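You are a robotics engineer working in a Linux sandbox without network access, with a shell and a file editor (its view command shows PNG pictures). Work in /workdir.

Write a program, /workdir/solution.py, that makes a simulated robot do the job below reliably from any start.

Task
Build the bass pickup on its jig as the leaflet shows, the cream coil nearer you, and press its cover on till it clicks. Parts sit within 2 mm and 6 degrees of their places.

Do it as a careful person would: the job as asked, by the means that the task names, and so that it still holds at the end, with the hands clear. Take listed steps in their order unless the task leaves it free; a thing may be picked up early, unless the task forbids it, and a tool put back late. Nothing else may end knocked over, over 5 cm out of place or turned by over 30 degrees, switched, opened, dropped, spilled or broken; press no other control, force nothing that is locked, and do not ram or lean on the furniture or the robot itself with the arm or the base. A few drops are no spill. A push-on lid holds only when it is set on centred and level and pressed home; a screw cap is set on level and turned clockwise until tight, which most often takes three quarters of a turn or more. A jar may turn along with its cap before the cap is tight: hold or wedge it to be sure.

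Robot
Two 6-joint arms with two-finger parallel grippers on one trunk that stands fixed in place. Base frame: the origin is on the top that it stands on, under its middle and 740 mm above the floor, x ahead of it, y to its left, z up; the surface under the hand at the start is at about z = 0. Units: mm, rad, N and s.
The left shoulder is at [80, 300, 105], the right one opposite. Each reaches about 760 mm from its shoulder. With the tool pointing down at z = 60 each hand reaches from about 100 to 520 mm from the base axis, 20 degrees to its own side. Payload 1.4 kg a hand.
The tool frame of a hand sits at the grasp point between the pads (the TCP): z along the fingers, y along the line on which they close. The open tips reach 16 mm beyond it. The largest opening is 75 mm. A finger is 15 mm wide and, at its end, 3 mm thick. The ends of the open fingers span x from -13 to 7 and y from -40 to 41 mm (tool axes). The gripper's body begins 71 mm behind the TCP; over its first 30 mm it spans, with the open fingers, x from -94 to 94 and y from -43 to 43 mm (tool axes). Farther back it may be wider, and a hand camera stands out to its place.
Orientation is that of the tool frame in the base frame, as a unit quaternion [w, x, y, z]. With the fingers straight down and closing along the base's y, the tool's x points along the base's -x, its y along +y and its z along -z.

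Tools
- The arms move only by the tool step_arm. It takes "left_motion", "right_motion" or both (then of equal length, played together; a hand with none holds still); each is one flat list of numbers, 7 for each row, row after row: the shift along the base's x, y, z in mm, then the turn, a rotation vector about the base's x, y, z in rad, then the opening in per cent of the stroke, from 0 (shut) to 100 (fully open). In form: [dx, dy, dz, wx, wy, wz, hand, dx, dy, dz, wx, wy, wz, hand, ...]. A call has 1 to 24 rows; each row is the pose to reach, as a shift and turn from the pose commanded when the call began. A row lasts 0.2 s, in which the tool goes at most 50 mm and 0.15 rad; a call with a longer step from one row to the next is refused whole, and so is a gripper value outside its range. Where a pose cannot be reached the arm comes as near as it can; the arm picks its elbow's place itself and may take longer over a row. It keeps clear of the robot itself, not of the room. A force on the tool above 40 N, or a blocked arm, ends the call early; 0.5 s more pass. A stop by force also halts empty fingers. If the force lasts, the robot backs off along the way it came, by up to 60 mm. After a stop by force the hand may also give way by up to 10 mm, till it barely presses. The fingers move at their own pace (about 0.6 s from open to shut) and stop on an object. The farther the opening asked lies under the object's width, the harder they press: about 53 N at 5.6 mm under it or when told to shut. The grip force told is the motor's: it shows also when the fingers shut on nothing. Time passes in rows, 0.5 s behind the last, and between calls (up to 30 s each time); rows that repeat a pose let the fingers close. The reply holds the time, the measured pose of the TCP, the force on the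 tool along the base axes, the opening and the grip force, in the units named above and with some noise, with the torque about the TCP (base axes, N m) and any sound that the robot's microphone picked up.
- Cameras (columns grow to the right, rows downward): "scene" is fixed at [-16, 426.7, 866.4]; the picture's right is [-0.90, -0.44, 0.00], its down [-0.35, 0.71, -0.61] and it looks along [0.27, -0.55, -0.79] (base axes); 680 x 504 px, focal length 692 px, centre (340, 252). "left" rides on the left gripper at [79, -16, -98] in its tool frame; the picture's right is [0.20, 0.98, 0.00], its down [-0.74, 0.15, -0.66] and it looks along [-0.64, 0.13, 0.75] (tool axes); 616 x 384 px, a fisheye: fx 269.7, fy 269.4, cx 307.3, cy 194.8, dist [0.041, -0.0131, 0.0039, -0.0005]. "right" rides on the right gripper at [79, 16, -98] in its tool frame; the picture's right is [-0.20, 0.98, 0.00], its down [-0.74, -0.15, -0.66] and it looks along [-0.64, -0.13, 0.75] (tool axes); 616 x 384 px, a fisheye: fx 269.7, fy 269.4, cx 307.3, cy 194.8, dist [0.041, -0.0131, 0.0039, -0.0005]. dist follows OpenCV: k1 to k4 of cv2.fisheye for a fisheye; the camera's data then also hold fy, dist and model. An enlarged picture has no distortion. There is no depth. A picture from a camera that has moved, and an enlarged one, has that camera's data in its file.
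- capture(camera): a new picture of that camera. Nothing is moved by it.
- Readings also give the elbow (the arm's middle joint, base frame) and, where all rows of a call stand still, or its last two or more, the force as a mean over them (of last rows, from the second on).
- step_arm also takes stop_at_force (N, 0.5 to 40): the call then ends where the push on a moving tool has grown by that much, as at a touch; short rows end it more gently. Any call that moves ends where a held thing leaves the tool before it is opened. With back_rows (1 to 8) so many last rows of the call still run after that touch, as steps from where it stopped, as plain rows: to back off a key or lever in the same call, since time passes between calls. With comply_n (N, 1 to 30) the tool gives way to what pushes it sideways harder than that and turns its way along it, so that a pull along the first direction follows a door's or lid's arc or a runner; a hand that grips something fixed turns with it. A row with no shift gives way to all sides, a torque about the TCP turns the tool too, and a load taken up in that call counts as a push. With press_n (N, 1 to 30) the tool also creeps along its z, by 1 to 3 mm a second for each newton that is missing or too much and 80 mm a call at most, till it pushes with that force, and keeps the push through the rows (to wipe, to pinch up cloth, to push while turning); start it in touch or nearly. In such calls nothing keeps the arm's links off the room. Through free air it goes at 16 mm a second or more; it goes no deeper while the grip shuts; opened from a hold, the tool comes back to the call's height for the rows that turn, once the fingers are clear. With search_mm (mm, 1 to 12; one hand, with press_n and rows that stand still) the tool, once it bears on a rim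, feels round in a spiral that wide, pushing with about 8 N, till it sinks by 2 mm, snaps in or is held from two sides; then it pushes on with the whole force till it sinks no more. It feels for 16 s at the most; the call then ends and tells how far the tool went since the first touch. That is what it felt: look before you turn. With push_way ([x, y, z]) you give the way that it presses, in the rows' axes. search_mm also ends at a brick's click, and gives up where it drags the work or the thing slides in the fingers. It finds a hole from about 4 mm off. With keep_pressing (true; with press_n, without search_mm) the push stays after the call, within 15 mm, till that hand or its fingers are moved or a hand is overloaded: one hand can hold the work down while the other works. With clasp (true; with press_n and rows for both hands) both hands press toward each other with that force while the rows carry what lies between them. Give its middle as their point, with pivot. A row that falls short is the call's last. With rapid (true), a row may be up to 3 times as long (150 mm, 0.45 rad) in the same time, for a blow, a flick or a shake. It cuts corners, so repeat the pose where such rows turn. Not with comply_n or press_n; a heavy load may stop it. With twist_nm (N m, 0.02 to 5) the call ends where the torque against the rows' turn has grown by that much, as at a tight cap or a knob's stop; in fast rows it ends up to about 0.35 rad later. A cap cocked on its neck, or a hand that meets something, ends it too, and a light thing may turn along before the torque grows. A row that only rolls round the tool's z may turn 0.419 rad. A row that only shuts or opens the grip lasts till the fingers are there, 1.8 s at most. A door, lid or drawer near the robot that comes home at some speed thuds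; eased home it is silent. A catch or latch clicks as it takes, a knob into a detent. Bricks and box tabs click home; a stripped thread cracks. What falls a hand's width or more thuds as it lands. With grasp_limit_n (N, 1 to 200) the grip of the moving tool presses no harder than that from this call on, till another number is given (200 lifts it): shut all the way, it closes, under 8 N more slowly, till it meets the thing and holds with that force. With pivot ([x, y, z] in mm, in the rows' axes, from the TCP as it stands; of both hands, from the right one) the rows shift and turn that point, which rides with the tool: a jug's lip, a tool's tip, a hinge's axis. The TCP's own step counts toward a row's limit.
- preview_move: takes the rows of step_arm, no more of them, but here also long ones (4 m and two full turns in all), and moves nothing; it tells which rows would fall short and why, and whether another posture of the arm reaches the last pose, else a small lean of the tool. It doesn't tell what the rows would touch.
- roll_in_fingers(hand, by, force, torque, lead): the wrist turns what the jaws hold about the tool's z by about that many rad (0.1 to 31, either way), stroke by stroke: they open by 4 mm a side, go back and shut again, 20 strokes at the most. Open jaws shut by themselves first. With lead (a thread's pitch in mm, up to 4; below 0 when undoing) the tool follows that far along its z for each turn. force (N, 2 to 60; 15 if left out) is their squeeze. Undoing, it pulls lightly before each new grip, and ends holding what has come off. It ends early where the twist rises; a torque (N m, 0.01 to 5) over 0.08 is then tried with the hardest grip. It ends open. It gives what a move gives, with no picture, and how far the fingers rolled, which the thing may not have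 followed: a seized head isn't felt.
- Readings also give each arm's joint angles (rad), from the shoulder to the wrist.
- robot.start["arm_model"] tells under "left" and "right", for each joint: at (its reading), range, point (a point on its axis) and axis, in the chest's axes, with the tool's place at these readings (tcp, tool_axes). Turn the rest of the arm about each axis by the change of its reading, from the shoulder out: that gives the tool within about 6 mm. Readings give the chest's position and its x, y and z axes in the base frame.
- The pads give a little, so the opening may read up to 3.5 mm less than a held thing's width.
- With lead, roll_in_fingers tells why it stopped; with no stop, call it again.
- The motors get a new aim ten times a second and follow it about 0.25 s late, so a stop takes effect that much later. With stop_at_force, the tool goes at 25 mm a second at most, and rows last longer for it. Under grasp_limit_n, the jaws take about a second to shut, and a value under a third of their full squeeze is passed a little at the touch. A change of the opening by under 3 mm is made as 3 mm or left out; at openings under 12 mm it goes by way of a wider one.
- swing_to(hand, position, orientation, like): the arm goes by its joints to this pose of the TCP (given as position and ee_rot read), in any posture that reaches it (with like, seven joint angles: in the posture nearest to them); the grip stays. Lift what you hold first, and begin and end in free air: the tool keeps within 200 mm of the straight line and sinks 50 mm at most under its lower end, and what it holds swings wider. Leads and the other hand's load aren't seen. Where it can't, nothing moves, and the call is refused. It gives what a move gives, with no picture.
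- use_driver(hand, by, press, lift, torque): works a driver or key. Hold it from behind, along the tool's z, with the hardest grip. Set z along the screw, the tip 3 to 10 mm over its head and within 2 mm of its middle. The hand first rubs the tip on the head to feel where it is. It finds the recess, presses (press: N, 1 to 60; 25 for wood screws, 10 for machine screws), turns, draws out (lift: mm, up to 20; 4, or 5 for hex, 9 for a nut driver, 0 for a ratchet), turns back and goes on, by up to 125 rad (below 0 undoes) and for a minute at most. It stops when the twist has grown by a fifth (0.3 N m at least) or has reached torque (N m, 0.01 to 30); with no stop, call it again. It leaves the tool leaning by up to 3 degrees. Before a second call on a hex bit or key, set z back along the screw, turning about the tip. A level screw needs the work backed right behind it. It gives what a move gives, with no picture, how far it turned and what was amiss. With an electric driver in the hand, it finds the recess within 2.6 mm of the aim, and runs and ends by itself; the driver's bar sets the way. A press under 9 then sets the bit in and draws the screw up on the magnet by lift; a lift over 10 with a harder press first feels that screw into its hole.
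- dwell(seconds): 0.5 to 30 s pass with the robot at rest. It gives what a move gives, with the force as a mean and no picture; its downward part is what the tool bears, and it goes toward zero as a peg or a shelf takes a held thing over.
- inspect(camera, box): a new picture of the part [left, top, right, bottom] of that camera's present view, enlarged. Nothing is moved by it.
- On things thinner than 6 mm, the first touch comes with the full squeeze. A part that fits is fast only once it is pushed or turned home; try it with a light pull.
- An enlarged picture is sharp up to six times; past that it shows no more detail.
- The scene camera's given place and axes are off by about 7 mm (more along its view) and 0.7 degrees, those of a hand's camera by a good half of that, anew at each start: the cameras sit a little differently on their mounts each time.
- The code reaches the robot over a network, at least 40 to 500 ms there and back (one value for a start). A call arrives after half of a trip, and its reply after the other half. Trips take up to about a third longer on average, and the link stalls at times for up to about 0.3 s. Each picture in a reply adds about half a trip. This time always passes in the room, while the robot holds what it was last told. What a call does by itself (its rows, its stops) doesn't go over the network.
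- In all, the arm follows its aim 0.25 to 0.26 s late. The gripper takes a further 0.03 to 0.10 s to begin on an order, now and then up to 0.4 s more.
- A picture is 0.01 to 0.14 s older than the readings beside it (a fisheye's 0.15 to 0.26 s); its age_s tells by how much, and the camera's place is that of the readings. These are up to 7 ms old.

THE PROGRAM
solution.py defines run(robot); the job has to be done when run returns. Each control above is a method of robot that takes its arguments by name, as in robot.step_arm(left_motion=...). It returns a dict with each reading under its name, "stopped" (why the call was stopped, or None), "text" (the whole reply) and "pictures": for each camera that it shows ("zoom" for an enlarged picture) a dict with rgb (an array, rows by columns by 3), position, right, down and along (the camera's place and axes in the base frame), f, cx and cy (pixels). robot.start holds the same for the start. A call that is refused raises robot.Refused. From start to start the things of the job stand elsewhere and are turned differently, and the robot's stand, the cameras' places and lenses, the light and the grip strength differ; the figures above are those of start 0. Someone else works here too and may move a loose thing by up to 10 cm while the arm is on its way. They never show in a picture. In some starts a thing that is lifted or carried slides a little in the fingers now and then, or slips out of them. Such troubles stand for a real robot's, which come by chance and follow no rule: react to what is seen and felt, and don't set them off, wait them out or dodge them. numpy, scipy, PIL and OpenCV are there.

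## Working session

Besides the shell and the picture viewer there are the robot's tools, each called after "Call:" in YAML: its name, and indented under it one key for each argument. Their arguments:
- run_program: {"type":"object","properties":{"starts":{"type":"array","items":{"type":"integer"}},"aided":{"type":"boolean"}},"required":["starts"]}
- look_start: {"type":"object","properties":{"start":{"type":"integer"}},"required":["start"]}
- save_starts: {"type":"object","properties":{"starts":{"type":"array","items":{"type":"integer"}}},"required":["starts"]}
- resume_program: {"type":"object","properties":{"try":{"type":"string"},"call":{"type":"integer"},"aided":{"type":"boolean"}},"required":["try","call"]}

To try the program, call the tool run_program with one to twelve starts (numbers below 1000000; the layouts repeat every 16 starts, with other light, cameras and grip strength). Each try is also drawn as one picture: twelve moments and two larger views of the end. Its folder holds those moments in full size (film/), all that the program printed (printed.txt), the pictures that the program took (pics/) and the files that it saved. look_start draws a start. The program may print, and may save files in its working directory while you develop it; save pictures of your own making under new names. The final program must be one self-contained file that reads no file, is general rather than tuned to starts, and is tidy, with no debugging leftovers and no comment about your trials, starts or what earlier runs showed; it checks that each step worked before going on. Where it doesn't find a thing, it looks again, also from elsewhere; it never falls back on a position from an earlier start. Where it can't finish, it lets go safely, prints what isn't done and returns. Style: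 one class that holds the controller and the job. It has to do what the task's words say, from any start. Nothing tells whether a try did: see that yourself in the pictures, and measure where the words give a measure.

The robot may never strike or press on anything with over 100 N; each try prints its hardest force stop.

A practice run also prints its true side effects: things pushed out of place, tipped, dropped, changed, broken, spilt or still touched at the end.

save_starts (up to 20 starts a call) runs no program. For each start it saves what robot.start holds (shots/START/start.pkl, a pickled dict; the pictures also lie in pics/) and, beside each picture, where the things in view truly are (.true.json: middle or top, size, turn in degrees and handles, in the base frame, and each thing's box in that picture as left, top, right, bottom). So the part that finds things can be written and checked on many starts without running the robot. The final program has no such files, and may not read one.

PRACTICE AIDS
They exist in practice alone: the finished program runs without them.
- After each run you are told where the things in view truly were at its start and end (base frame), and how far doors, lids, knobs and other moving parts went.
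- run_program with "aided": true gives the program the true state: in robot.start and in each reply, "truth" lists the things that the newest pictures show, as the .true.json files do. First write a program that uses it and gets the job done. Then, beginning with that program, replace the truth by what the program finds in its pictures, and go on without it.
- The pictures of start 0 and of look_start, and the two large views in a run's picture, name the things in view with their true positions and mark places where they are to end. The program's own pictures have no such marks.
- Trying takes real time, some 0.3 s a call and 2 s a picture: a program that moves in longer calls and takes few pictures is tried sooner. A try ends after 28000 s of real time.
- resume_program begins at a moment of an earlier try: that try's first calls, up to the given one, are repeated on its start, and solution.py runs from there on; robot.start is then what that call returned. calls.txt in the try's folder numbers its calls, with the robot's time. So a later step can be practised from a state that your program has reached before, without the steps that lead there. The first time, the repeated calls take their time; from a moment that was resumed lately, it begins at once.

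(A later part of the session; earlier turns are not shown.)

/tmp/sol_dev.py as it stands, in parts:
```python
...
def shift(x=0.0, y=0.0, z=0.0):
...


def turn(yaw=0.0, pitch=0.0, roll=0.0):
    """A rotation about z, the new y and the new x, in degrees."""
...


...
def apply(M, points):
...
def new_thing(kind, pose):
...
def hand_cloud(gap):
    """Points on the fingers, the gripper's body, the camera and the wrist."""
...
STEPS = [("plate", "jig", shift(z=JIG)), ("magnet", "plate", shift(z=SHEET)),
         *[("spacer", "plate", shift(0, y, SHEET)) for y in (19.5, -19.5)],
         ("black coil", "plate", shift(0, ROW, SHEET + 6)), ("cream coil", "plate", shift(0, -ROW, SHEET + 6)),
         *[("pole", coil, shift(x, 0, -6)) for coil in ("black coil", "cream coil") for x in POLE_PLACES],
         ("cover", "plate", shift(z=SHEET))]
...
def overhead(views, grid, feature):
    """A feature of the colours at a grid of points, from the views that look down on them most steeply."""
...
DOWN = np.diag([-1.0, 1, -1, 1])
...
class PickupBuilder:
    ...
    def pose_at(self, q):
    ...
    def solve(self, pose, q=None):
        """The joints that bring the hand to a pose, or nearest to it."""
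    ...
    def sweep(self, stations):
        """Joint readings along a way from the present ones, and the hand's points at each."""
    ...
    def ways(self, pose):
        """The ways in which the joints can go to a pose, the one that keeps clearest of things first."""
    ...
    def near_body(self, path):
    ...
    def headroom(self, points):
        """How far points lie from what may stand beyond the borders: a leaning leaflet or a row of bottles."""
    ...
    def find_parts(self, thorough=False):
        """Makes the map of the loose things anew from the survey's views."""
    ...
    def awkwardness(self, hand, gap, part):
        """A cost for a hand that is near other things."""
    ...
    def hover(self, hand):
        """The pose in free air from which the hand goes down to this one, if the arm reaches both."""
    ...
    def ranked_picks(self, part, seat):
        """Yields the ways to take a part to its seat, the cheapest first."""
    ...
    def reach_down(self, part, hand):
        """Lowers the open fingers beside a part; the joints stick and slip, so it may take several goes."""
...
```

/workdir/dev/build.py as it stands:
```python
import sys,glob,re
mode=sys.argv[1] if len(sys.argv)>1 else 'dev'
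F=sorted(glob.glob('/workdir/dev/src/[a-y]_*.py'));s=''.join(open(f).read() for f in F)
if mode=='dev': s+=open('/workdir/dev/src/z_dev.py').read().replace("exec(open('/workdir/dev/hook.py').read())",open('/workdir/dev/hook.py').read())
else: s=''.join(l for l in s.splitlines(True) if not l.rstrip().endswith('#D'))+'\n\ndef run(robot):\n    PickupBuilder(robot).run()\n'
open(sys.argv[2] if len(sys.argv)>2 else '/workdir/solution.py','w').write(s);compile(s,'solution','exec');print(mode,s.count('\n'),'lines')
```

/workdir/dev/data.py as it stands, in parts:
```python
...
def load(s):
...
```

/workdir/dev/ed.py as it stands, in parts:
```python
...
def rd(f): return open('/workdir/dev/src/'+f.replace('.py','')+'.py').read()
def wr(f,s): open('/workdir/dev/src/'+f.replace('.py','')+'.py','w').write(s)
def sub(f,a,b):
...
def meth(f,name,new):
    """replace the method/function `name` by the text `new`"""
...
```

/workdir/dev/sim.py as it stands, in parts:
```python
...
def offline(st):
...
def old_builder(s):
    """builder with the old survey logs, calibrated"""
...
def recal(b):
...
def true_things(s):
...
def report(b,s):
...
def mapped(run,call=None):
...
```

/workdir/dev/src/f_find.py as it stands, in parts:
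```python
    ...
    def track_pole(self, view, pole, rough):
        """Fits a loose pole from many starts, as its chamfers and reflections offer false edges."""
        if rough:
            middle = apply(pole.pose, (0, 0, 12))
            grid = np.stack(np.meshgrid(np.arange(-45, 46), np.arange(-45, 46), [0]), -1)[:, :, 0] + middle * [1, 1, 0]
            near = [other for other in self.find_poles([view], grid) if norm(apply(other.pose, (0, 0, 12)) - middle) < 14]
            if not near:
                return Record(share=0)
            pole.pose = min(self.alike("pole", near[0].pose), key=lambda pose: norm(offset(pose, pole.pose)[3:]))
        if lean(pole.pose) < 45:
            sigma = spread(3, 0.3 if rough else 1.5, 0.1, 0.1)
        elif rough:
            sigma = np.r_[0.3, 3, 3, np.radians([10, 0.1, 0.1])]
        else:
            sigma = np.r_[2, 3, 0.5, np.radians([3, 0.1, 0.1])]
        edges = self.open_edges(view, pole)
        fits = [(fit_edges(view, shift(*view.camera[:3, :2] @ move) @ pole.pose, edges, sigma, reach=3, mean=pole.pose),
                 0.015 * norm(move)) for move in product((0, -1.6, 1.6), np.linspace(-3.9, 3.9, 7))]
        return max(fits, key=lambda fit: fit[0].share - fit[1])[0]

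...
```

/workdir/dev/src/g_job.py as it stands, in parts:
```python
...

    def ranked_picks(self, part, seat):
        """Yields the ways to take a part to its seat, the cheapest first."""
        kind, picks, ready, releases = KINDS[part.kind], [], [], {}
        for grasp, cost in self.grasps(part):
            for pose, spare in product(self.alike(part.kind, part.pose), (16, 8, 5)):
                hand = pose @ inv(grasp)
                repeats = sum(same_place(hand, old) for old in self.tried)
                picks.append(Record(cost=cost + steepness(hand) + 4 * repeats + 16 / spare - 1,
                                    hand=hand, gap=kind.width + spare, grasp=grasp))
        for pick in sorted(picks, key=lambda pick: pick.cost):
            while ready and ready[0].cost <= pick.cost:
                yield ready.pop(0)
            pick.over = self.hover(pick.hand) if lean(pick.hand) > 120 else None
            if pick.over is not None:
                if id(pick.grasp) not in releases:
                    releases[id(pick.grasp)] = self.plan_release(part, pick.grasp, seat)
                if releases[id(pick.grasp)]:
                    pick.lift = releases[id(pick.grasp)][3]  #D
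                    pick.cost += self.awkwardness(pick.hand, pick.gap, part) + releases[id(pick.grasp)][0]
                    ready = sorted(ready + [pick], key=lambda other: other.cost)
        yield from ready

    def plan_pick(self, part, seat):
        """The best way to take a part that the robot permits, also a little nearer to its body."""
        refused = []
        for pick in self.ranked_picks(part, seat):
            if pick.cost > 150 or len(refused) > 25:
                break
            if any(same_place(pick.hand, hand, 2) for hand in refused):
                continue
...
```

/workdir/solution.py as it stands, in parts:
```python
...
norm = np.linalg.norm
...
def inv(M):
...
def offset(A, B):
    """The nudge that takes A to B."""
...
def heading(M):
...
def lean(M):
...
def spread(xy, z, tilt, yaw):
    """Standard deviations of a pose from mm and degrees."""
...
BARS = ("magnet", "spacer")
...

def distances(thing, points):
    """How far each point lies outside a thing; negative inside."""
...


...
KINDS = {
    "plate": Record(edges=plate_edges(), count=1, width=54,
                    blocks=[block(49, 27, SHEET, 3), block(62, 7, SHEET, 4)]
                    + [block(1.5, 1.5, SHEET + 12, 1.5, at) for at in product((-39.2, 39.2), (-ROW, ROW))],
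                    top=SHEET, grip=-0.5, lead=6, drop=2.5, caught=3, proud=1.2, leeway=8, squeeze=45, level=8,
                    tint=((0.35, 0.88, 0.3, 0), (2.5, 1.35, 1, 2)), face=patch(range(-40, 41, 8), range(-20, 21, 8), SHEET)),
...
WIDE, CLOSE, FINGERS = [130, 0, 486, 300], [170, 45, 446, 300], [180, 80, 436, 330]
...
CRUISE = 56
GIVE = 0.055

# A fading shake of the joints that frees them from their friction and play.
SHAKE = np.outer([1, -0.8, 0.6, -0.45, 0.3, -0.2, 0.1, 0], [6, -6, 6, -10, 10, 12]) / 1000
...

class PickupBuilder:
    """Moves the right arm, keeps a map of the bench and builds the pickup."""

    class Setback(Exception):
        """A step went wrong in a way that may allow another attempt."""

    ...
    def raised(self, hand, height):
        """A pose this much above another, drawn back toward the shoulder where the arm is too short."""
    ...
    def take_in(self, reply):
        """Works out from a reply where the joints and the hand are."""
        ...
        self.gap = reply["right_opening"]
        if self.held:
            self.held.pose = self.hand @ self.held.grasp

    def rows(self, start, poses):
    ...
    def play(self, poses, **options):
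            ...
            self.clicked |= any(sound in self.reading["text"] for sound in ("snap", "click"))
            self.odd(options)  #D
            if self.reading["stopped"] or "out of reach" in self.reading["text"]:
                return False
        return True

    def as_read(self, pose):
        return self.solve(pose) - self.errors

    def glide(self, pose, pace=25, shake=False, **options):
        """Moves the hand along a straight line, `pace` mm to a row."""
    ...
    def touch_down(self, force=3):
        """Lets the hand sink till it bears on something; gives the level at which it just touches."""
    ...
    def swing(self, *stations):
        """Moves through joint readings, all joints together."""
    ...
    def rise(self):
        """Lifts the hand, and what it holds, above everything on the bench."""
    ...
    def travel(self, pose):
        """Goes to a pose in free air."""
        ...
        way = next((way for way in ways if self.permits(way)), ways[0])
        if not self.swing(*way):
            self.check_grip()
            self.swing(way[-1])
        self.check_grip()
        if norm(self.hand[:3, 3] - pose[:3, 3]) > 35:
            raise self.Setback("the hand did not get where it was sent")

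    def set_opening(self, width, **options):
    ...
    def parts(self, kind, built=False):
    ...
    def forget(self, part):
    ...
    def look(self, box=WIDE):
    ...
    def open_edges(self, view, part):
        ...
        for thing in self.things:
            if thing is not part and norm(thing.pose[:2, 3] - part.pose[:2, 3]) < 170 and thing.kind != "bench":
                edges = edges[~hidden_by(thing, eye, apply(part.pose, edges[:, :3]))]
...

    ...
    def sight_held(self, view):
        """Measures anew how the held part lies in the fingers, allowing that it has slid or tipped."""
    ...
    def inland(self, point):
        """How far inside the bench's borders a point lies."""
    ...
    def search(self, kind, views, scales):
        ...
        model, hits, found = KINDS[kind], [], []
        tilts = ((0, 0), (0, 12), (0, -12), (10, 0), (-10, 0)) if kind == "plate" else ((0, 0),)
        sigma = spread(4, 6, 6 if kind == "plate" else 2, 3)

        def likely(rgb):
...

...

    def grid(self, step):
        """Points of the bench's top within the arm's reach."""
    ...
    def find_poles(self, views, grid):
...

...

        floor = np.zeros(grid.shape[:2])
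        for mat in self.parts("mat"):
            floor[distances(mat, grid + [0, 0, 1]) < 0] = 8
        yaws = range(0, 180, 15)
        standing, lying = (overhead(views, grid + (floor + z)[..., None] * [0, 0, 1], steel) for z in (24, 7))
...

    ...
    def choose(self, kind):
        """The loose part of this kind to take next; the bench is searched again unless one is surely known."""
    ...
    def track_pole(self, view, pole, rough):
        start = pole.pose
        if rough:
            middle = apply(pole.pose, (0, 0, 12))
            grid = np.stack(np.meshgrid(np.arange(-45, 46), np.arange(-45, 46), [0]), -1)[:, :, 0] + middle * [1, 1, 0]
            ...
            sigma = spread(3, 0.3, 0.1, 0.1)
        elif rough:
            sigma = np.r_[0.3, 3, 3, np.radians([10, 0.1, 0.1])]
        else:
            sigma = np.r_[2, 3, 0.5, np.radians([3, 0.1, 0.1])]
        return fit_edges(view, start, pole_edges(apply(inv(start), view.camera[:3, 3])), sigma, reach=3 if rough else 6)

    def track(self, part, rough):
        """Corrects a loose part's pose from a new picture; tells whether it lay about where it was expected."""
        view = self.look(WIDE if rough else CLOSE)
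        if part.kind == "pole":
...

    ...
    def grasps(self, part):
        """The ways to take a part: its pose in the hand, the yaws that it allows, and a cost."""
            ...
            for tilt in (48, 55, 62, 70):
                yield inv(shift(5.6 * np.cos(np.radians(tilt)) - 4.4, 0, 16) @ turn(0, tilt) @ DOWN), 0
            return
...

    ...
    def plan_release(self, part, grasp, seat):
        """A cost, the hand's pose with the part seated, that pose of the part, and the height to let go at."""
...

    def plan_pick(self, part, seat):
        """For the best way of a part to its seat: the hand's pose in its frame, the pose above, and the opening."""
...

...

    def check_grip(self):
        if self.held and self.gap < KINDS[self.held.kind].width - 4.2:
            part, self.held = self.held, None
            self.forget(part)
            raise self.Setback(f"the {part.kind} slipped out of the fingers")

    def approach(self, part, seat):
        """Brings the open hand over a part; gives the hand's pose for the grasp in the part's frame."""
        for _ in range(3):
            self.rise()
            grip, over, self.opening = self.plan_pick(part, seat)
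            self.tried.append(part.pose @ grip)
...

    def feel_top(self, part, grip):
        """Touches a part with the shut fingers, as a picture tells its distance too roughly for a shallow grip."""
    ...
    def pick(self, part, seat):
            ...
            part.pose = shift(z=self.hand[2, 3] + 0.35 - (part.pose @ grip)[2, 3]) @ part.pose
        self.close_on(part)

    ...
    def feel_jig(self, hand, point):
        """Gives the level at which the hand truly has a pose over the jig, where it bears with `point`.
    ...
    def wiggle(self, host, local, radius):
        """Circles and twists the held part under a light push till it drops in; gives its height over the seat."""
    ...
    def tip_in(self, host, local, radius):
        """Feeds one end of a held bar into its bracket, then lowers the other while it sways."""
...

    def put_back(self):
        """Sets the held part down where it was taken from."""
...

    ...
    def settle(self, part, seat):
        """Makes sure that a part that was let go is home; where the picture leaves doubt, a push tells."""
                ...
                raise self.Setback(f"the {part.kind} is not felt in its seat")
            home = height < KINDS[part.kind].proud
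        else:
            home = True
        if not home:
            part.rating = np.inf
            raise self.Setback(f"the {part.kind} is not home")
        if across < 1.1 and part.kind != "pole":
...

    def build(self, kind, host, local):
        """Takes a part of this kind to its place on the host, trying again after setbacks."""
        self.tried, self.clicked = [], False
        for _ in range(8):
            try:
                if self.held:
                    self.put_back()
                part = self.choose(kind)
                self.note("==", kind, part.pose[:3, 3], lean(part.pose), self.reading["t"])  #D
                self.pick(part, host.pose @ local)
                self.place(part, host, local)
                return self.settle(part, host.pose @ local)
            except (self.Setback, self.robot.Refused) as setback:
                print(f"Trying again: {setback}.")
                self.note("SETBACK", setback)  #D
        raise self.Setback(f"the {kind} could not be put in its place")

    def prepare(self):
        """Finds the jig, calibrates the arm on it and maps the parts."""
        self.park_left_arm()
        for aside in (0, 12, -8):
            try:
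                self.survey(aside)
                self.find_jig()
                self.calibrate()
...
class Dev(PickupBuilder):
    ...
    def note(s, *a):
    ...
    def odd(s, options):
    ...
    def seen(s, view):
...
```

View /workdir/v/s.png

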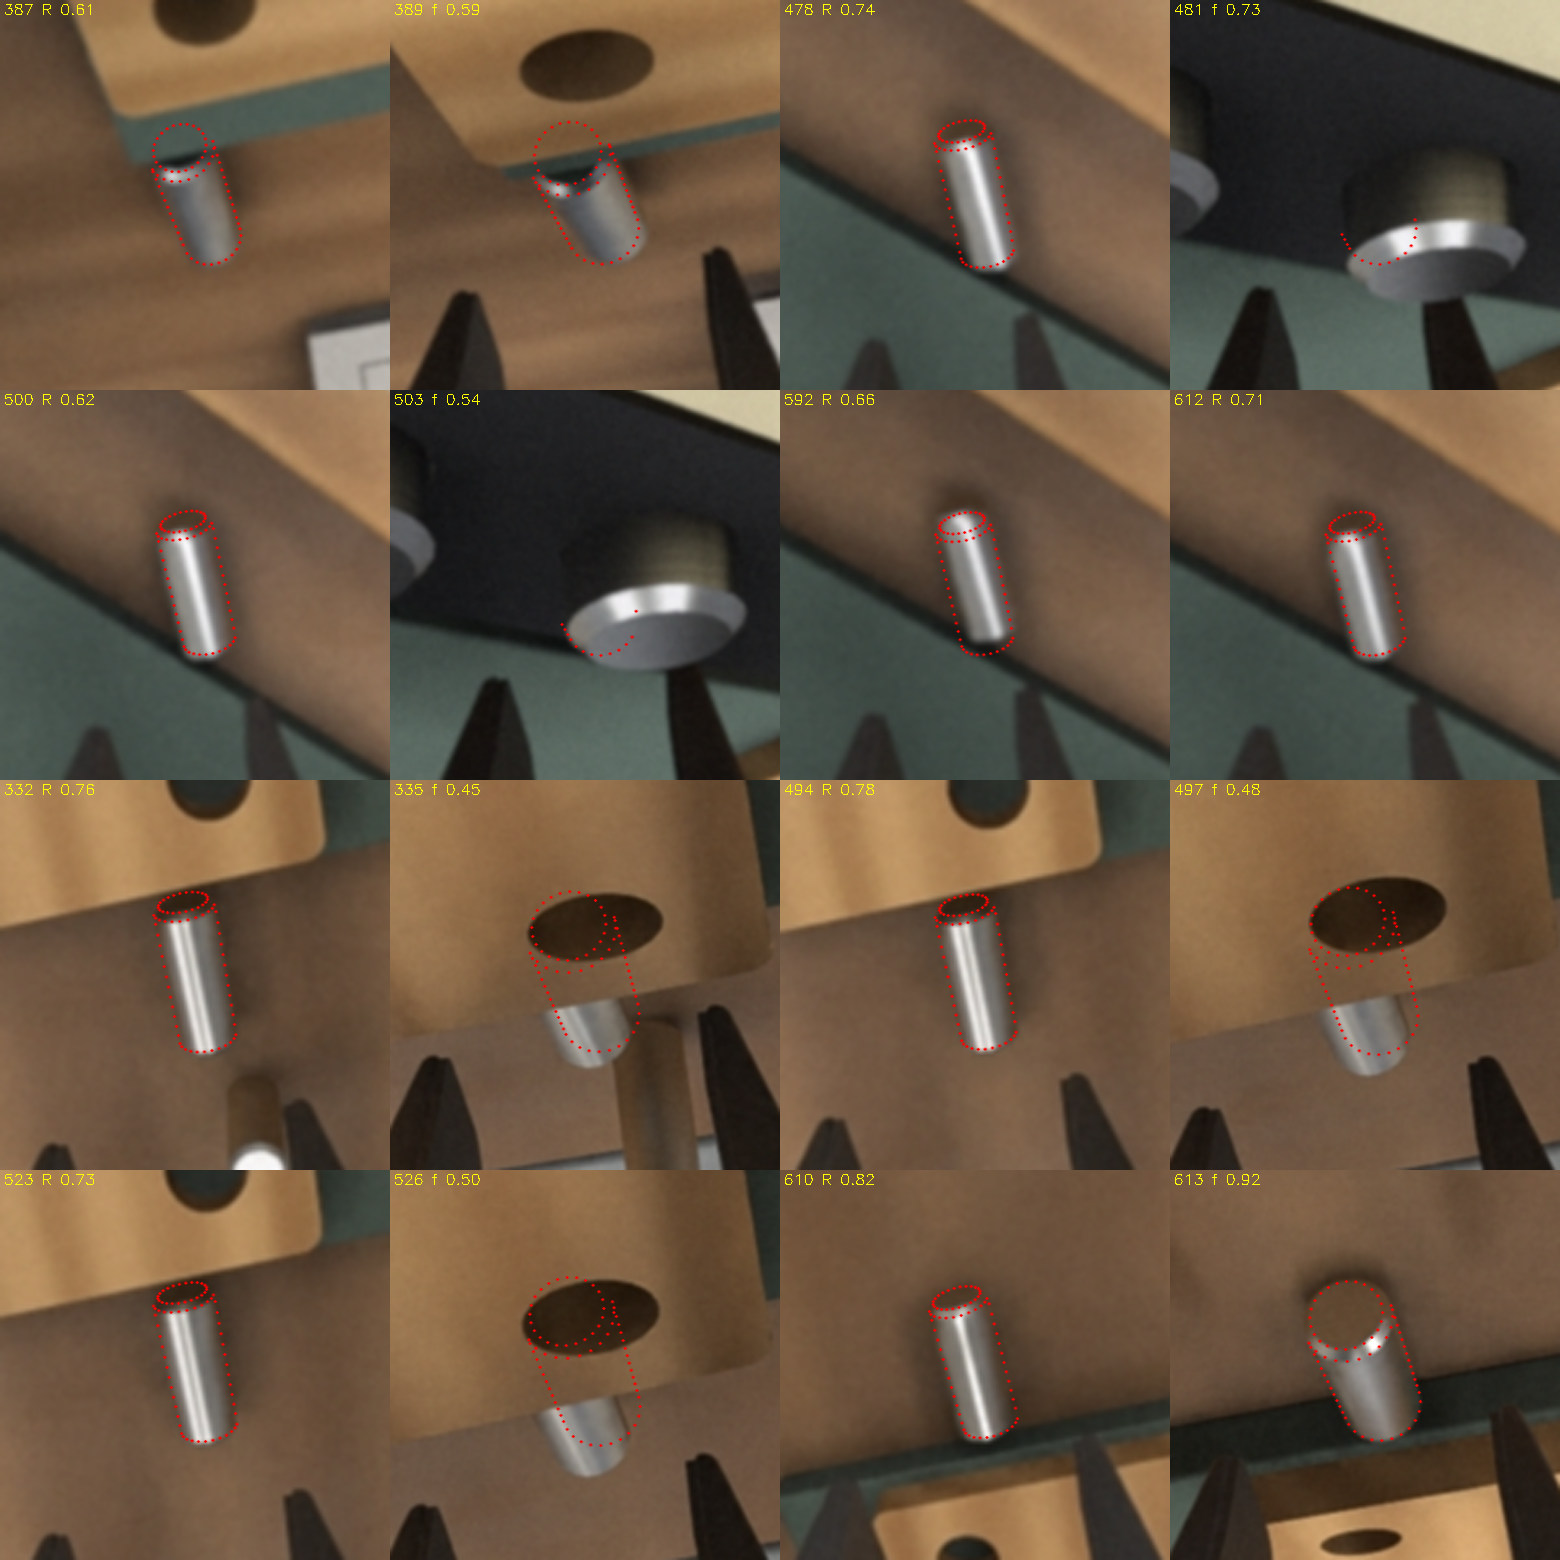

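```bash
cd /workdir && for r in runs/01[5-9]* runs/025*; do echo -n "$(basename $r): "; awk '/ == /{k=$3} / grip /&&k!="pole"{printf "%s %s(%d) ", substr(k,1,3), $3, $4}' $r/notes.txt; echo; done; cat > /tmp/t.py <<'E'
exec(open('/workdir/dev/sim.py').read())
b=mapped('025_116',60)
for r in (150,200,250,300,350,400):
  for yaw in (0,45,90,-90):
    ok=[t for t in range(-50,60,5) if b.hover(b.shoulder@turn(30)@shift(r,0,3)@turn(yaw,-t)@DOWN) is not None]
    print(r,yaw,ok[:1],ok[-1:],end=' | ')
  print()
for t in (-36,-33,-30,-27,39,42,45): print(t, round(apply(shift(z=5.6*abs(np.sin(np.radians(t))))@turn(0,-t)@DOWN,hand_cloud(68))[60:,2].min(),1), round(b.awkwardness(shift(120,100,5.6*abs(np.sin(np.radians(t))))@turn(0,-t)@DOWN,75,None),1))
print(np.degrees(b.limits))
E
python3 /tmp/t.py
```

```text
015_start65: pla 53.10(40) mag 11.20(32) mag 11.20(35) mag 11.20(32) spa 3.80(37) spa 3.80(36) bla 20.50(31) bla 20.80(32) bla 20.80(32) bla 20.80(33) bla 21.10(32) bla 20.80(32) bla 20.80(31) bla 20.80(35) 
015_start67: pla 52.80(42) mag 0.00(19) mag 10.80(32) spa 3.80(33) spa 3.80(33) bla 20.60(31) bla 20.60(31) bla 20.60(31) bla 20.60(32) bla 20.60(30) bla 20.60(31) bla 20.60(31) bla 20.60(30) 
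015_start70: pla 53.00(39) mag 10.80(30) mag 11.00(31) mag 10.80(31) mag 10.80(30) mag 10.80(31) mag 11.00(31) mag 0.00(19) mag 11.00(34) 
015_start72: pla 53.00(40) mag 11.00(30) spa 4.00(37) spa 4.00(37) spa 4.00(36) bla 20.50(32) bla 20.50(33) bla 20.80(33) bla 20.50(33) bla 20.50(32) bla 20.50(32) bla 20.80(32) bla 20.50(32) 
015_start74: pla 53.00(39) mag 10.90(33) mag 10.90(33) spa 3.90(32) spa 4.30(31) spa 3.90(32) bla 20.70(30) bla 20.70(29) bla 20.70(30) bla 20.70(29) bla 20.70(30) bla 20.70(29) bla 20.70(30) bla 20.70(29) 
015_start77: pla 53.00(43) mag 10.90(32) mag 10.90(31) mag 10.90(31) mag 11.10(31) mag 0.00(8) mag 11.10(30) mag 0.00(28) mag 10.90(28) 
016_start81: pla 53.00(41) mag 11.20(29) spa 4.10(36) spa 4.10(37) bla 20.70(32) cre 20.40(31) 
016_start83: pla 53.00(42) mag 11.00(32) spa 4.00(33) spa 4.20(33) spa 4.00(33) spa 4.00(32) spa 4.20(33) bla 20.70(31) cre 20.50(31) cre 20.50(31) 
016_start86: pla 53.10(40) mag 11.10(30) spa 4.20(31) spa 4.20(31) spa 3.90(31) spa 3.90(31) spa 3.90(31) bla 20.70(30) cre 20.40(30) 
016_start90: pla 53.10(41) mag 10.90(32) spa 4.20(31) spa 4.20(32) spa 3.80(31) bla 20.60(30) cre 20.50(30) 
017_start81: 
018_start97: pla 53.10(41) mag 11.20(29) spa 4.00(36) spa 4.00(36) bla 20.80(32) cre 20.50(32) cov 51.50(25) cov 51.50(23) 
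018_start99: pla 53.00(41) mag 10.80(31) spa 4.00(33) spa 4.00(33) 
019_start100: 
019_start101: pla 52.80(50) mag 11.00(33) spa 3.80(30) spa 4.20(30) bla 20.50(29) cre 20.50(33) cov 51.70(24) 
019_start107: pla 52.90(41) pla 53.20(41) mag 11.20(31) spa 4.20(33) spa 4.20(33) bla 20.70(31) cre 20.40(31) cov 51.50(20) 
019_start111: pla 53.00(41) mag 10.90(30) mag 10.90(29) spa 3.90(36) spa 3.90(36) 
025_start103: pla 53.20(41) mag 11.20(29) spa 3.90(36) spa 3.90(36) bla 20.70(33) cre 20.40(32) cov 51.50(21) 
025_start105: pla 53.00(40) pla 53.00(44) mag 11.00(34) spa 4.20(34) spa 4.20(34) bla 20.70(32) cre 20.30(32) 
025_start116: pla 0.00(38) pla 45.80(49) pla 53.00(50) mag 11.00(33) spa 4.00(30) spa 4.00(30) bla 20.60(30) cre 20.40(33) cov 51.60(25) 
025_start127: pla 53.00(41) mag 11.00(29) mag 11.30(28) mag 11.00(28) spa 3.80(36) spa 4.10(36) bla 20.60(34) cre 20.40(33) 
150 0 [-50] [45] | 150 45 [-50] [55] | 150 90 [-50] [30] | 150 -90 [-50] [25] | 
200 0 [-40] [50] | 200 45 [-50] [55] | 200 90 [-50] [35] | 200 -90 [-50] [25] | 
250 0 [-30] [50] | 250 45 [-40] [55] | 250 90 [-50] [40] | 250 -90 [-50] [30] | 
300 0 [-25] [55] | 300 45 [-30] [55] | 300 90 [-50] [45] | 300 -90 [-50] [35] | 
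350 0 [-15] [55] | 350 45 [-25] [55] | 350 90 [-50] [45] | 350 -90 [-50] [35] | 
400 0 [-10] [55] | 400 45 [-15] [55] | 400 90 [-50] [50] | 400 -90 [-50] [40] | 
-36 2.9 8.7
-33 4.6 2.1
-30 5.4 2.6
-27 6.1 2.6
39 6.8 0.8
42 6.5 0.8
45 3.3 30.7
[[-148.  173.]
 [ -88.  118.]
 [   2.  175.]
 [ -88.   88.]
 [   2.  178.]
 [-118.  118.]]
```

```bash
cd /workdir && cat > /tmp/e.py <<'E'
exec(open('/workdir/dev/ed.py').read())
sub('b_model','''def distances(thing, points):''','''def span(part, grasp):
    """How wide a part is between fingers that hold it in this way."""
    return 2 * KINDS[part.kind].blocks[0][3 + np.abs(grasp[1, :3]).argmax()]


def distances(thing, points):''')
sub('e_see',"< 170 and thing.kind","< 220 and thing.kind")
sub('d_arm','''            self.odd(options)  #D
''','''            self.odd(options)  #D
            self.check_grip()
''')
sub('d_arm','''    def as_read(self''','''    def check_grip(self):
        part = self.held
        if part and (self.gap < span(part, part.grasp) - 4.2 or "left the tool" in self.reading["text"]):
            self.held = None
            self.forget(part)
            raise self.Setback(f"the {part.kind} slipped out of the fingers")

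    def as_read(self''')
sub('d_arm','''        if not self.swing(*way):
            self.check_grip()
            self.swing(way[-1])
        self.check_grip()
''','''        if not self.swing(*way):
            self.swing(way[-1])
''')
meth('h_hand','check_grip','')
sub('f_find','''        for mat in self.parts("mat"):
            floor[distances(mat, grid + [0, 0, 1]) < 0] = 8
''','''        for mat, z in product(self.parts("mat"), (8, 15)):
            floor[distances(mat, grid + [0, 0, z - 3]) < -2 * (z > 8)] = z
''')
sub('f_find','''        if rough:
            middle = apply(pole''','''        if rough and pole.pose[2, 3] < 25:
            middle = apply(pole''')
sub('f_find','''        elif rough:
            sigma = np.r_[0.3, 3, 3, np.radians([10, 0.1, 0.1])]
        else:
            sigma = np.r_[2, 3, 0.5, np.radians([3, 0.1, 0.1])]
''','''        else:
            sigma = np.r_[0.3, 3, 3, np.radians([10, 0.1, 0.1])]
''')
sub('f_find',"product((0, -1.6, 1.6), np.linspace(-3.9, 3.9, 7))]","product(np.linspace(-3.2, 3.2, 5), np.linspace(-3.9, 3.9, 7))]")
sub('f_find',"0.015 * norm(move))","0.025 * norm(move))")
sub('f_find','''        tilts = ((0, 0), (0, 12), (0, -12), (10, 0), (-10, 0)) if kind == "plate" else ((0, 0),)
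        sigma = spread(4, 6, 6 if kind == "plate" else 2, 3)
''','''        may_lean = kind == "plate" or len(scales) > 3
        tilts = ((0, 0), (0, 12), (0, -12), (10, 0), (-10, 0)) if may_lean else ((0, 0),)
        sigma = spread(4, 6, 6 if may_lean else 2, 3)
''')
sub('g_job','''    def ranked_picks(self, part, seat):
        """Yields the ways to take a part to its seat, the cheapest first."""
        kind, picks, ready, releases = KINDS[part.kind], [], [], {}
        for grasp, cost in self.grasps(part):
''','''    def ranked_picks(self, part, seat, grasps=None):
        """Yields the ways to take a part, and to bring it to its seat if one is given, the cheapest first."""
        picks, ready, releases = [], [], {}
        for grasp, cost in grasps or self.grasps(part):
''')
sub('g_job',"gap=kind.width + spare, grasp=grasp))","gap=min(span(part, grasp) + spare, 75), grasp=grasp))")
sub('g_job',"releases[id(pick.grasp)] = self.plan_release(part, pick.grasp, seat)","releases[id(pick.grasp)] = (0,) if seat is None else self.plan_release(part, pick.grasp, seat)")
sub('g_job',"releases[id(pick.grasp)][3]  #D","releases[id(pick.grasp)][-1]  #D")
sub('g_job',"def plan_pick(self, part, seat):","def plan_pick(self, part, seat, grasps):")
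sub('g_job',"in self.ranked_picks(part, seat):","in self.ranked_picks(part, seat, grasps):")
wr('g_job',rd('g_job').rstrip('\n')+'''

    def free_spot(self, part, attitude, grasps):
        """A pose in this attitude on the open bench, at which these grasps of a part are easy."""
        places = self.grid(20).reshape(-1, 3)
        others = [thing for thing in self.things if thing is not part and thing.kind != "bench"]
        room = np.min([distances(thing, places + [0, 0, 3]) for thing in others] + [self.inland(places) - 10], axis=0)
        costs = np.maximum(60 - room, 0) / 5 + np.abs(norm(places - self.shoulder[:3, 3], axis=1) - 250) / 40
        options = []
        for k, yaw in product(np.argsort(costs)[:10], range(0, 360, 30)):
            pose = shift(*places[k]) @ turn(yaw) @ attitude
            hands = [(pose @ inv(grasp), min(span(part, grasp) + 16, 75)) for grasp in grasps]
            if all(self.hover(hand) is not None for hand, _ in hands):
                options.append((costs[k] + sum(self.awkwardness(hand, gap, part) for hand, gap in hands), pose))
        if not options:
            raise self.Setback(f"there is no free place to set the {part.kind} down")
        return min(options, key=lambda option: option[0])[1]

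''')
sub('g_job',"yield inv(shift(5.6 * np.cos(np.radians(tilt)) - 4.4, 0, 16) @ turn(0, tilt) @ DOWN), 0","yield lying_grasp(tilt), 0")
sub('d_arm','''

class PickupBuilder:''','''

def lying_grasp(tilt, along=16):
    """A grasp of a lying pole with the fingers' end on the ground, `tilt` degrees off the pole's axis."""
    return inv(shift(5.6 * np.cos(np.radians(tilt)) - 4.4, 0, along) @ turn(0, tilt) @ DOWN)


class PickupBuilder:''')
sub('h_hand',"def approach(self, part, seat):","def approach(self, part, seat, grasps):")
sub('h_hand',"self.plan_pick(part, seat)","self.plan_pick(part, seat, grasps)")
meth('h_hand','pick','''
    def pick(self, part, seat, grasps=None):
        """Takes hold of a part, with one of the given grasps or with one that suits its seat."""
        kind = KINDS[part.kind]
        grip = self.approach(part, seat, grasps)
        self.glide(shift(z=min(kind.top - kind.grip, 8) + 7) @ part.pose @ grip, 15)
        if lean(part.pose) > 45:
            self.reach_down(part, shift(z=2) @ part.pose @ grip)
            self.touch_down(2)
            self.note("bench", self.hand[2, 3] - (part.pose @ grip)[2, 3])  #D
            part.pose = shift(z=self.hand[2, 3] + 0.35 - (part.pose @ grip)[2, 3]) @ part.pose
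        else:
            if not self.track(part, rough=False):
                raise self.Setback(f"the {part.kind} has moved")
            if kind.top - kind.grip < 5:
                self.feel_top(part, grip)
            self.reach_down(part, part.pose @ grip)
        self.close_on(part, span(part, inv(grip)))
''')
meth('h_hand','close_on','''
    def close_on(self, part, width):
        """Shuts the fingers, which centre a part and square it up between them."""
        kind = KINDS[part.kind]
        self.set_opening(0, grasp_limit_n=kind.squeeze)
        self.note("grip", self.gap, self.reading["right_grip_force"])  #D
        if not width - 3.8 < self.gap < width + 0.7:
            self.set_opening(width + 12)
            self.forget(part)
            raise self.Setback(f"the fingers did not close on the {part.kind}")
        part.grasp = seen = inv(self.hand) @ part.pose
        if width == kind.width:
            middle = apply(seen, (0, 0, kind.grip))
            pitch = np.degrees(np.arctan2(-seen[0, 2], -seen[2, 2]))
            part.grasp = shift(middle[0], 0, middle[2]) @ DOWN @ turn(0, pitch) @ shift(z=-kind.grip)
        self.note("grasp", offset(part.grasp, seen) * [1, 1, 1, 57, 57, 57])  #D
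        self.held, part.home = part, self.hand
        self.take_in(self.reading)
''')
sub('h_hand','''        self.check_grip()
        view = self.look(WIDE if''','''        view = self.look(WIDE if''')
meth('h_hand','place','''
    def insert(self, part, host, local, caught):
        """Works the held part into its seat till it is less than `caught` above it."""
        for radius in (2, 2.5, 3.5, 2.5):
            if part.kind in BARS:
                seat = host.pose @ local
                floor = self.feel_jig(seat @ inv(part.grasp), seat[:3, 3])
                self.tip_in(host, local, radius)
                height = self.touch_down() - floor
            else:
                height = self.wiggle(host, local, radius, caught)
            self.note("HEIGHT", height, caught, self.reading["right_wrist_force"])  #D
            if height < caught:
                return
            self.glide(shift(z=18 if part.kind in BARS else 6) @ self.hand, 5)
        raise self.Setback(f"the {part.kind} does not go into its seat")

    def place(self, part, host, local):
        """Carries the held part to its seat and lets it go there; one that slips over its seat may be in it."""
        kind = KINDS[part.kind]
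        self.rise()
        self.sight_held(self.look(CLOSE))
        plan = self.plan_release(part, part.grasp, host.pose @ local)
        if not plan:
            raise self.Setback(f"the {part.kind} cannot be brought to its seat as it is held")
        _, hand, pose, lift = plan
        self.travel(shift(z=max(kind.lead + 12, CRUISE - pose[2, 3])) @ hand)
        try:
            self.insert(part, host, inv(host.pose) @ pose, min(kind.caught, lift + 5) if part.kind == "pole" else kind.caught)
        except self.Setback as setback:
            if self.held or norm(self.hand[:2, 3] - hand[:2, 3]) > 10:
                raise
            self.note("SETBACK at seat", setback)  #D
            self.things.append(part)
        self.let_go(part)
''')
meth('h_hand','let_go','''
    def let_go(self, part):
        self.held = None
        self.set_opening(max(span(part, part.grasp) + 6, 12.5))
        self.glide(shift(z=22) @ self.hand, 6)
''')
meth('h_hand','put_back','''
    def put_down(self, hand):
        """Lowers the held part toward this pose of the hand till it rests, and lets it go."""
        over = self.raised(hand, max(CRUISE - hand[2, 3], 20))
        self.travel(shift(z=20) @ hand if over is None else over)
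        self.glide(shift(z=6) @ hand, 10, stop_at_force=9)
        self.touch_down(2)
        self.let_go(self.held)

    def set_aside(self, part, attitude, grasps):
        """Sets the held part down where there is room for these grasps."""
        spot = self.free_spot(part, attitude, [part.grasp] + grasps)
        self.note("aside", spot[:3, 3], heading(spot))  #D
        self.put_down(spot @ inv(part.grasp))
        part.pose = spot

    def make_room(self, pole, seat):
        """Moves a lying pole into the open, by its sides or its ends, unless it can be set upright from where it is."""
        pick = next(self.ranked_picks(pole, seat), None)
        if pick is None or pick.cost > 36 or pole.misses > 2:
            sides = lying_grasp(90, 12)
            self.pick(pole, None, [(sides, 0), (turn(90) @ sides, 2), (shift(3) @ turn(90) @ sides, 3)])
            self.set_aside(pole, shift(z=4.75) @ turn(0, -90) @ shift(z=-12), [lying_grasp(55)])

    def turn_over(self, spacer):
        """Rolls a held spacer that lies on its side a quarter turn, holding it by its ends."""
        first, last = (inv(shift(0, -1, 3.6) @ turn(90, -tilt) @ DOWN) for tilt in (-30, 42))
        self.set_aside(spacer, np.eye(4), [first, last])
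        self.pick(spacer, None, [(first, 0)] )
        spot = spacer.pose
        self.put_down(spot @ inv(last))
        spacer.pose = spot
''')
sub('h_hand','''            home = height < KINDS[part.kind].proud
''','''            home = height < KINDS[part.kind].proud
            if part.kind == "pole":
                part.pose = shift(z=height) @ seat
''')
sub('h_hand',"            part.rating = np.inf\n","            part.rating, part.misses = np.inf, 0\n")
meth('h_hand','build','''
    def build(self, kind, host, local):
        """Takes a part of this kind to its place on the host, trying again after setbacks."""
        self.tried, self.clicked, seat = [], False, host.pose @ local
        for _ in range(10):
            try:
                if self.held:
                    self.put_down(self.held.home)
                part = self.choose(kind)
                self.note("==", kind, part.pose[:3, 3], lean(part.pose), self.reading["t"])  #D
                part.misses += 1
                if lean(part.pose) > 45:
                    self.make_room(part, seat)
                self.pick(part, seat)
                if kind == "spacer" and self.gap > ON_ITS_SIDE:
                    self.turn_over(part)
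                    self.pick(part, seat)
                self.place(part, host, local)
                return self.settle(part, seat)
            except (self.Setback, self.robot.Refused) as setback:
                print(f"Trying again: {setback}.")
                self.note("SETBACK", setback)  #D
        raise self.Setback(f"the {kind} could not be put in its place")
''')
sub('h_hand','''        if self.held:
            self.put_back()
        self.rise()''','''        if self.held:
            self.put_down(self.held.home)
        self.rise()''')
sub('d_arm',"GIVE = 0.055\n","GIVE = 0.055\nON_ITS_SIDE = 4.55\n")
E
python3 /tmp/e.py && python3 dev/build.py dev && python3 -m pyflakes solution.py 2>/dev/null | head; grep -n "check_grip\|put_back\|\.width" dev/src/*.py | cut -c1-160
```

```text
dev 1746 lines
dev/src/d_arm.py:129:            self.check_grip()
dev/src/d_arm.py:134:    def check_grip(self):
dev/src/f_find.py:17:            return np.minimum(cv2.GaussianBlur(tinted, (0, 0), model.width / 4) / 0.4, 1)
dev/src/f_find.py:22:                     and self.inland(pose[:3, 3]) > -model.width / 2
dev/src/g_job.py:51:        gap = max(kind.width + 6, 12.5)
dev/src/h_hand.py:79:        if width == kind.width:
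```

```bash
cd /workdir && cat dev/tf.py | head -20; python3 -c "
import pickle
m=pickle.load(open('dev/maps.pkl','rb'));print(type(m),list(m)[:3] if isinstance(m,dict) else len(m))"
```

```text
exec(open('/workdir/dev/sim.py').read())
for a in sys.argv[1:]:
    b=recal(run_builder(a));t=time.time();b.find_parts();report(b,int(a.split('_')[1]))
print('%.0fs'%(time.time()-t))
<class 'dict'> [0, 1, 2]
```

```bash
cd /workdir && cat > /tmp/mk.py <<'E'
exec(open('/workdir/dev/sim.py').read())
out={}
for s in map(int,sys.argv[2:]):
    b=recal(old_builder(s));b.find_parts();report(b,s)
    out[s%16]=dict(things=[(t.kind,t.pose,t.built,t.rating) for t in b.things],borders=b.borders,errors=b.errors,mount=b.mount)
pickle.dump(out,open('/workdir/dev/lay%s.pkl'%sys.argv[1],'wb'))
E
(python3 /tmp/mk.py a 32 33 34 35 36 37 38 39 > /tmp/a.txt 2>&1 & python3 /tmp/mk.py b 40 41 42 43 44 45 46 47 > /tmp/b.txt 2>&1; wait); cut -c1-260 /tmp/a.txt /tmp/b.txt
```

```text
32 0 pla 0.47 cov 0.58 bla 0.55 cre 0.06 mag 0.57 spa 0.67 pole [0.47 0.4  0.39] MISS cream coil 252,71 false cream coil 498,-236,2:0.06 false pole 279,39,4:0.55 false pole 480,39,4:0.22 false pole 436,145,4:0.22
33 1 pla 0.57 cov 0.63 bla 0.70 cre 0.74 mag 0.58 spa 0.69 pole [0.48 0.48 0.34] false pole 174,-403,12:0.28 false pole 407,95,4:0.27 false pole 122,-238,4:0.20
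34 2 pla 0.31 cov 0.69 cre 0.32 mag 0.64 spa 0.59 pole [0.46 0.44 0.29] MISS black coil 194,106 false pole 180,130,4:0.26 false pole 179,-399,12:0.24 false pole 178,110,12:0.19
35 3 pla 0.48 cov 0.58 bla 0.63 cre 0.28 mag 0.52 spa 0.62 pole [0.44 0.29 0.28] false pole 136,-358,12:0.32 false pole 298,41,12:0.24 false pole 485,-106,20:0.19
36 4 pla 0.05 cov 0.59 bla 0.67 cre 0.22 mag 0.65 spa 0.60 pole [0.45 0.36 0.21] MISS plate 439,87 false plate 237,-71,16:0.05 false pole 140,-362,12:0.32 false pole 312,24,12:0.23
37 5 pla 0.05 cov 0.61 bla 0.49 cre 0.24 mag 0.58 spa 0.61 pole [0.53 0.27 0.22] MISS plate 482,85 false plate 276,-105,17:0.05 false pole 263,97,4:0.31 false pole 489,-86,12:0.17
38 6 pla 0.51 cov 0.70 bla 0.72 cre 0.73 mag 0.66 spa 0.74 pole [0.5  0.24 0.2 ] false pole 469,46,12:0.22 false pole 267,65,4:0.19
39 7 pla 0.49 cov 0.66 bla 0.67 cre 0.69 mag 0.72 spa 0.59 pole [0.49 0.46 0.34] false pole 450,45,12:0.22 false pole 19,-241,12:0.18 false pole 501,-321,12:0.17
40 8 pla 0.71 cov 0.56 bla 0.68 cre 0.68 mag 0.73 spa 0.78 pole [0.4  0.34 0.32] false pole 450,184,4:0.19 false pole -55,-201,12:0.18 false pole 485,-117,12:0.18
41 9 pla 0.52 cov 0.68 bla 0.08 cre 0.59 mag 0.68 spa 0.71 pole [0.35 0.24 0.18] MISS black coil 161,38 false black coil 152,5,1:0.08 false pole 140,-354,12:0.32 false pole 303,121,4:0.22
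42 10 pla 0.57 cov 0.69 bla 0.61 cre 0.69 mag 0.62 spa 0.74 pole [0.48 0.43 0.35] false pole 512,-202,4:0.18 false pole 318,174,12:0.17 false pole 285,174,12:0.17
43 11 pla 0.07 cov 0.70 bla 0.63 cre 0.70 mag 0.68 spa 0.78 pole [0.5  0.3  0.26] false pole 229,-446,12:0.31 false pole 512,-364,4:0.20
44 12 pla 0.54 cov 0.64 bla 0.65 cre 0.69 mag 0.69 spa 0.72 pole [0.53 0.38 0.3 ] false pole 119,159,4:0.31 false pole 496,-207,12:0.17 false pole 489,28,4:0.16
45 13 pla 0.44 cov 0.56 bla 0.64 cre 0.10 mag 0.64 spa 0.58 pole [0.31 0.3  0.26] false pole 19,-240,12:0.19 false pole 521,39,4:0.19 false pole 462,-114,12:0.18
46 14 pla 0.50 cov 0.63 bla 0.66 cre 0.59 mag 0.70 spa 0.68 pole [0.38 0.36 0.3 ] LEVEL 402,-278 false pole 505,-276,4:0.30 false pole 504,-252,4:0.30 false pole 506,-300,4:0.30
47 15 pla 0.73 cov 0.64 bla 0.56 cre 0.67 mag 0.66 spa 0.74 pole [0.39 0.33 0.3 ] MISS pole 424,-78 false pole 442,-296,4:0.29 false pole 442,-317,4:0.27 false pole 442,-275,4:0.26 false pole 442,-252,4:0.25
```

```bash
cd /workdir && cat > dev/tp.py <<'E'
exec(open('/workdir/dev/sim.py').read())
LAY={**pickle.load(open('/workdir/dev/laya.pkl','rb')),**pickle.load(open('/workdir/dev/layb.pkl','rb'))}
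def lay(s):
    st,log=data.load(32+s);b=offline(st);b.note=lambda *a:None;L=LAY[s];b.borders=L['borders'];b.errors=L['errors']
    b.jig=new_thing('jig',[p for k,p,_,_ in L['things'] if k=='jig'][0]);b.jig.built=True
    T=true_things(s);mat=[p for k,p,_,_ in L['things'] if k=='mat'][0];tm=[t for t in T if t.kind=='mat'][0]
    for t in T: t.pose=shift(*(mat[:2,3]-tm.pose[:2,3]))@t.pose if t is not tm else mat
    b.things+=[b.jig]+T;b.robot.r.preview_move=lambda **k:{'text':'ok'}
    b.q=b.solve(shift(*b.jig.pose[:2,3],80)@DOWN);b.hand=b.pose_at(b.q+b.errors);return b
if __name__=='__main__':
  for s in map(int,sys.argv[1:]):
    b=lay(s);o=[];t0=time.time()
    for kind,host,local in STEPS:
        seat=b.parts(host,True)[0].pose@local;part=min(b.parts(kind),key=lambda p:lean(p.pose)>45);at=apply(part.pose,(0,0,12*(kind=='pole')))
        try:
            p=b.plan_pick(part,seat,None);w=b.ways(p.over)[0];pts=b.sweep(w)[1]
            if p.cost>8: o.append('%s%s(%d,%d) c%.0f t%.0f w%d r%.0f%s'%(kind[:3],'L'*(lean(part.pose)>45),*at[:2],p.cost,180-lean(p.hand),len(w),b.headroom(pts).min(),' NB'*b.near_body([b.as_read(p.hand)])))
        except b.Setback as e: o.append('%s(%d,%d) NONE'%(kind,*at[:2]))
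        part.pose,part.built=seat,True
    print(s,'%.0fs'%(time.time()-t0),' | '.join(o),flush=True)
E
(python3 dev/tp.py 0 1 2 3 4 5 6 7 > /tmp/a.txt 2>&1 & python3 dev/tp.py 8 9 10 11 12 13 14 15 > /tmp/b.txt 2>&1; wait); cat /tmp/a.txt /tmp/b.txt
```

```text
0 20s 
1 19s 
2 18s 
Traceback (most recent call last):
  File "/workdir/dev/tp.py", line 17, in <module>
    if p.cost>8: o.append('%s%s(%d,%d) c%.0f t%.0f w%d r%.0f%s'%(kind[:3],'L'*(lean(part.pose)>45),*at[:2],p.cost,180-lean(p.hand),len(w),b.headroom(pts).min(),' NB'*b.near_body([b.as_read(p.hand)])))
                                                                          ~~~^^~~~~~~~~~~~~~~~~~~~
TypeError: can't multiply sequence by non-int of type 'numpy.bool'
8 20s 
Traceback (most recent call last):
  File "/workdir/dev/tp.py", line 17, in <module>
    if p.cost>8: o.append('%s%s(%d,%d) c%.0f t%.0f w%d r%.0f%s'%(kind[:3],'L'*(lean(part.pose)>45),*at[:2],p.cost,180-lean(p.hand),len(w),b.headroom(pts).min(),' NB'*b.near_body([b.as_read(p.hand)])))
                                                                          ~~~^^~~~~~~~~~~~~~~~~~~~
TypeError: can't multiply sequence by non-int of type 'numpy.bool'
```

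```bash
cd /workdir && sed -i "s/' NB'\*b.near_body(\[b.as_read(p.hand)\])/' NB'*int(b.near_body([b.as_read(p.hand)]))/; s/p.cost>8/p.cost>6/" dev/tp.py; (python3 dev/tp.py 0 1 2 3 4 5 6 7 > /tmp/a.txt 2>&1 & python3 dev/tp.py 8 9 10 11 12 13 14 15 > /tmp/b.txt 2>&1; wait); cat /tmp/a.txt /tmp/b.txt
```

```text
Traceback (most recent call last):
  File "/workdir/dev/tp.py", line 17, in <module>
    if p.cost>6: o.append('%s%s(%d,%d) c%.0f t%.0f w%d r%.0f%s'%(kind[:3],'L'*(lean(part.pose)>45),*at[:2],p.cost,180-lean(p.hand),len(w),b.headroom(pts).min(),' NB'*int(b.near_body([b.as_read(p.hand)]))))
                                                                          ~~~^^~~~~~~~~~~~~~~~~~~~
TypeError: can't multiply sequence by non-int of type 'numpy.bool'
Traceback (most recent call last):
  File "/workdir/dev/tp.py", line 17, in <module>
    if p.cost>6: o.append('%s%s(%d,%d) c%.0f t%.0f w%d r%.0f%s'%(kind[:3],'L'*(lean(part.pose)>45),*at[:2],p.cost,180-lean(p.hand),len(w),b.headroom(pts).min(),' NB'*int(b.near_body([b.as_read(p.hand)]))))
                                                                          ~~~^^~~~~~~~~~~~~~~~~~~~
TypeError: can't multiply sequence by non-int of type 'numpy.bool'
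```

```bash
cd /workdir && sed -i "s/'L'\*(lean(part.pose)>45)/'L'*int(lean(part.pose)>45)/" dev/tp.py; (python3 dev/tp.py 0 1 2 3 4 5 6 7 > /tmp/a.txt 2>&1 & python3 dev/tp.py 8 9 10 11 12 13 14 15 > /tmp/b.txt 2>&1; wait); cat /tmp/a.txt /tmp/b.txt
```

```text
0 19s pol(416,126) c8 t25 w1 r78
1 19s 
2 19s 
3 19s polL(280,-182) c21 t42 w1 r114
4 22s pla(434,82) c52 t32 w1 r78
5 20s 
6 19s 
7 18s polL(434,-337) c23 t42 w1 r47
8 19s pol(495,65) c8 t25 w1 r51
9 19s pol(507,68) c11 t32 w1 r54 | polL(494,-264) c22 t42 w1 r74
10 23s pla(127,6) c19 t25 w1 r131 NB
11 26s pla(455,-56) c49 t0 w1 r76 | cover(337,-422) NONE
12 23s pla(456,-230) c50 t0 w1 r32 | polL(290,89) c23 t35 w1 r185 | cover(354,-346) NONE
13 22s pla(258,12) c22 t18 w1 r182
14 21s pla(177,74) c6 t0 w1 r129 NB
15 23s 
```

```bash
cd /workdir && cat > /tmp/t.py <<'E'
exec(open('/workdir/dev/sim.py').read())
LAY={**pickle.load(open('/workdir/dev/laya.pkl','rb')),**pickle.load(open('/workdir/dev/layb.pkl','rb'))}
ims=[]
for s in (10,11,12,13,14,5):
    b=recal(old_builder(32+s));grid=b.grid(1)
    im=np.stack([overhead(b.views,grid,lambda rgb:np.ascontiguousarray(rgb[...,k]))[0] for k in(2,1,0)],-1).clip(0,255).astype(np.uint8)
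    c,depth=LAY[s]['borders'];im[np.abs(depth)<1.2]=(0,0,255);im=im[::-1].copy();cv2.putText(im,str(s),(5,25),0,1,(0,255,255),2);ims.append(im)
cv2.imwrite('/workdir/v/s.png',cv2.resize(np.vstack([np.hstack(ims[:3]),np.hstack(ims[3:])]),None,fx=.75,fy=.75,interpolation=cv2.INTER_AREA))
E
python3 /tmp/t.py
```

```text
(no output)
```

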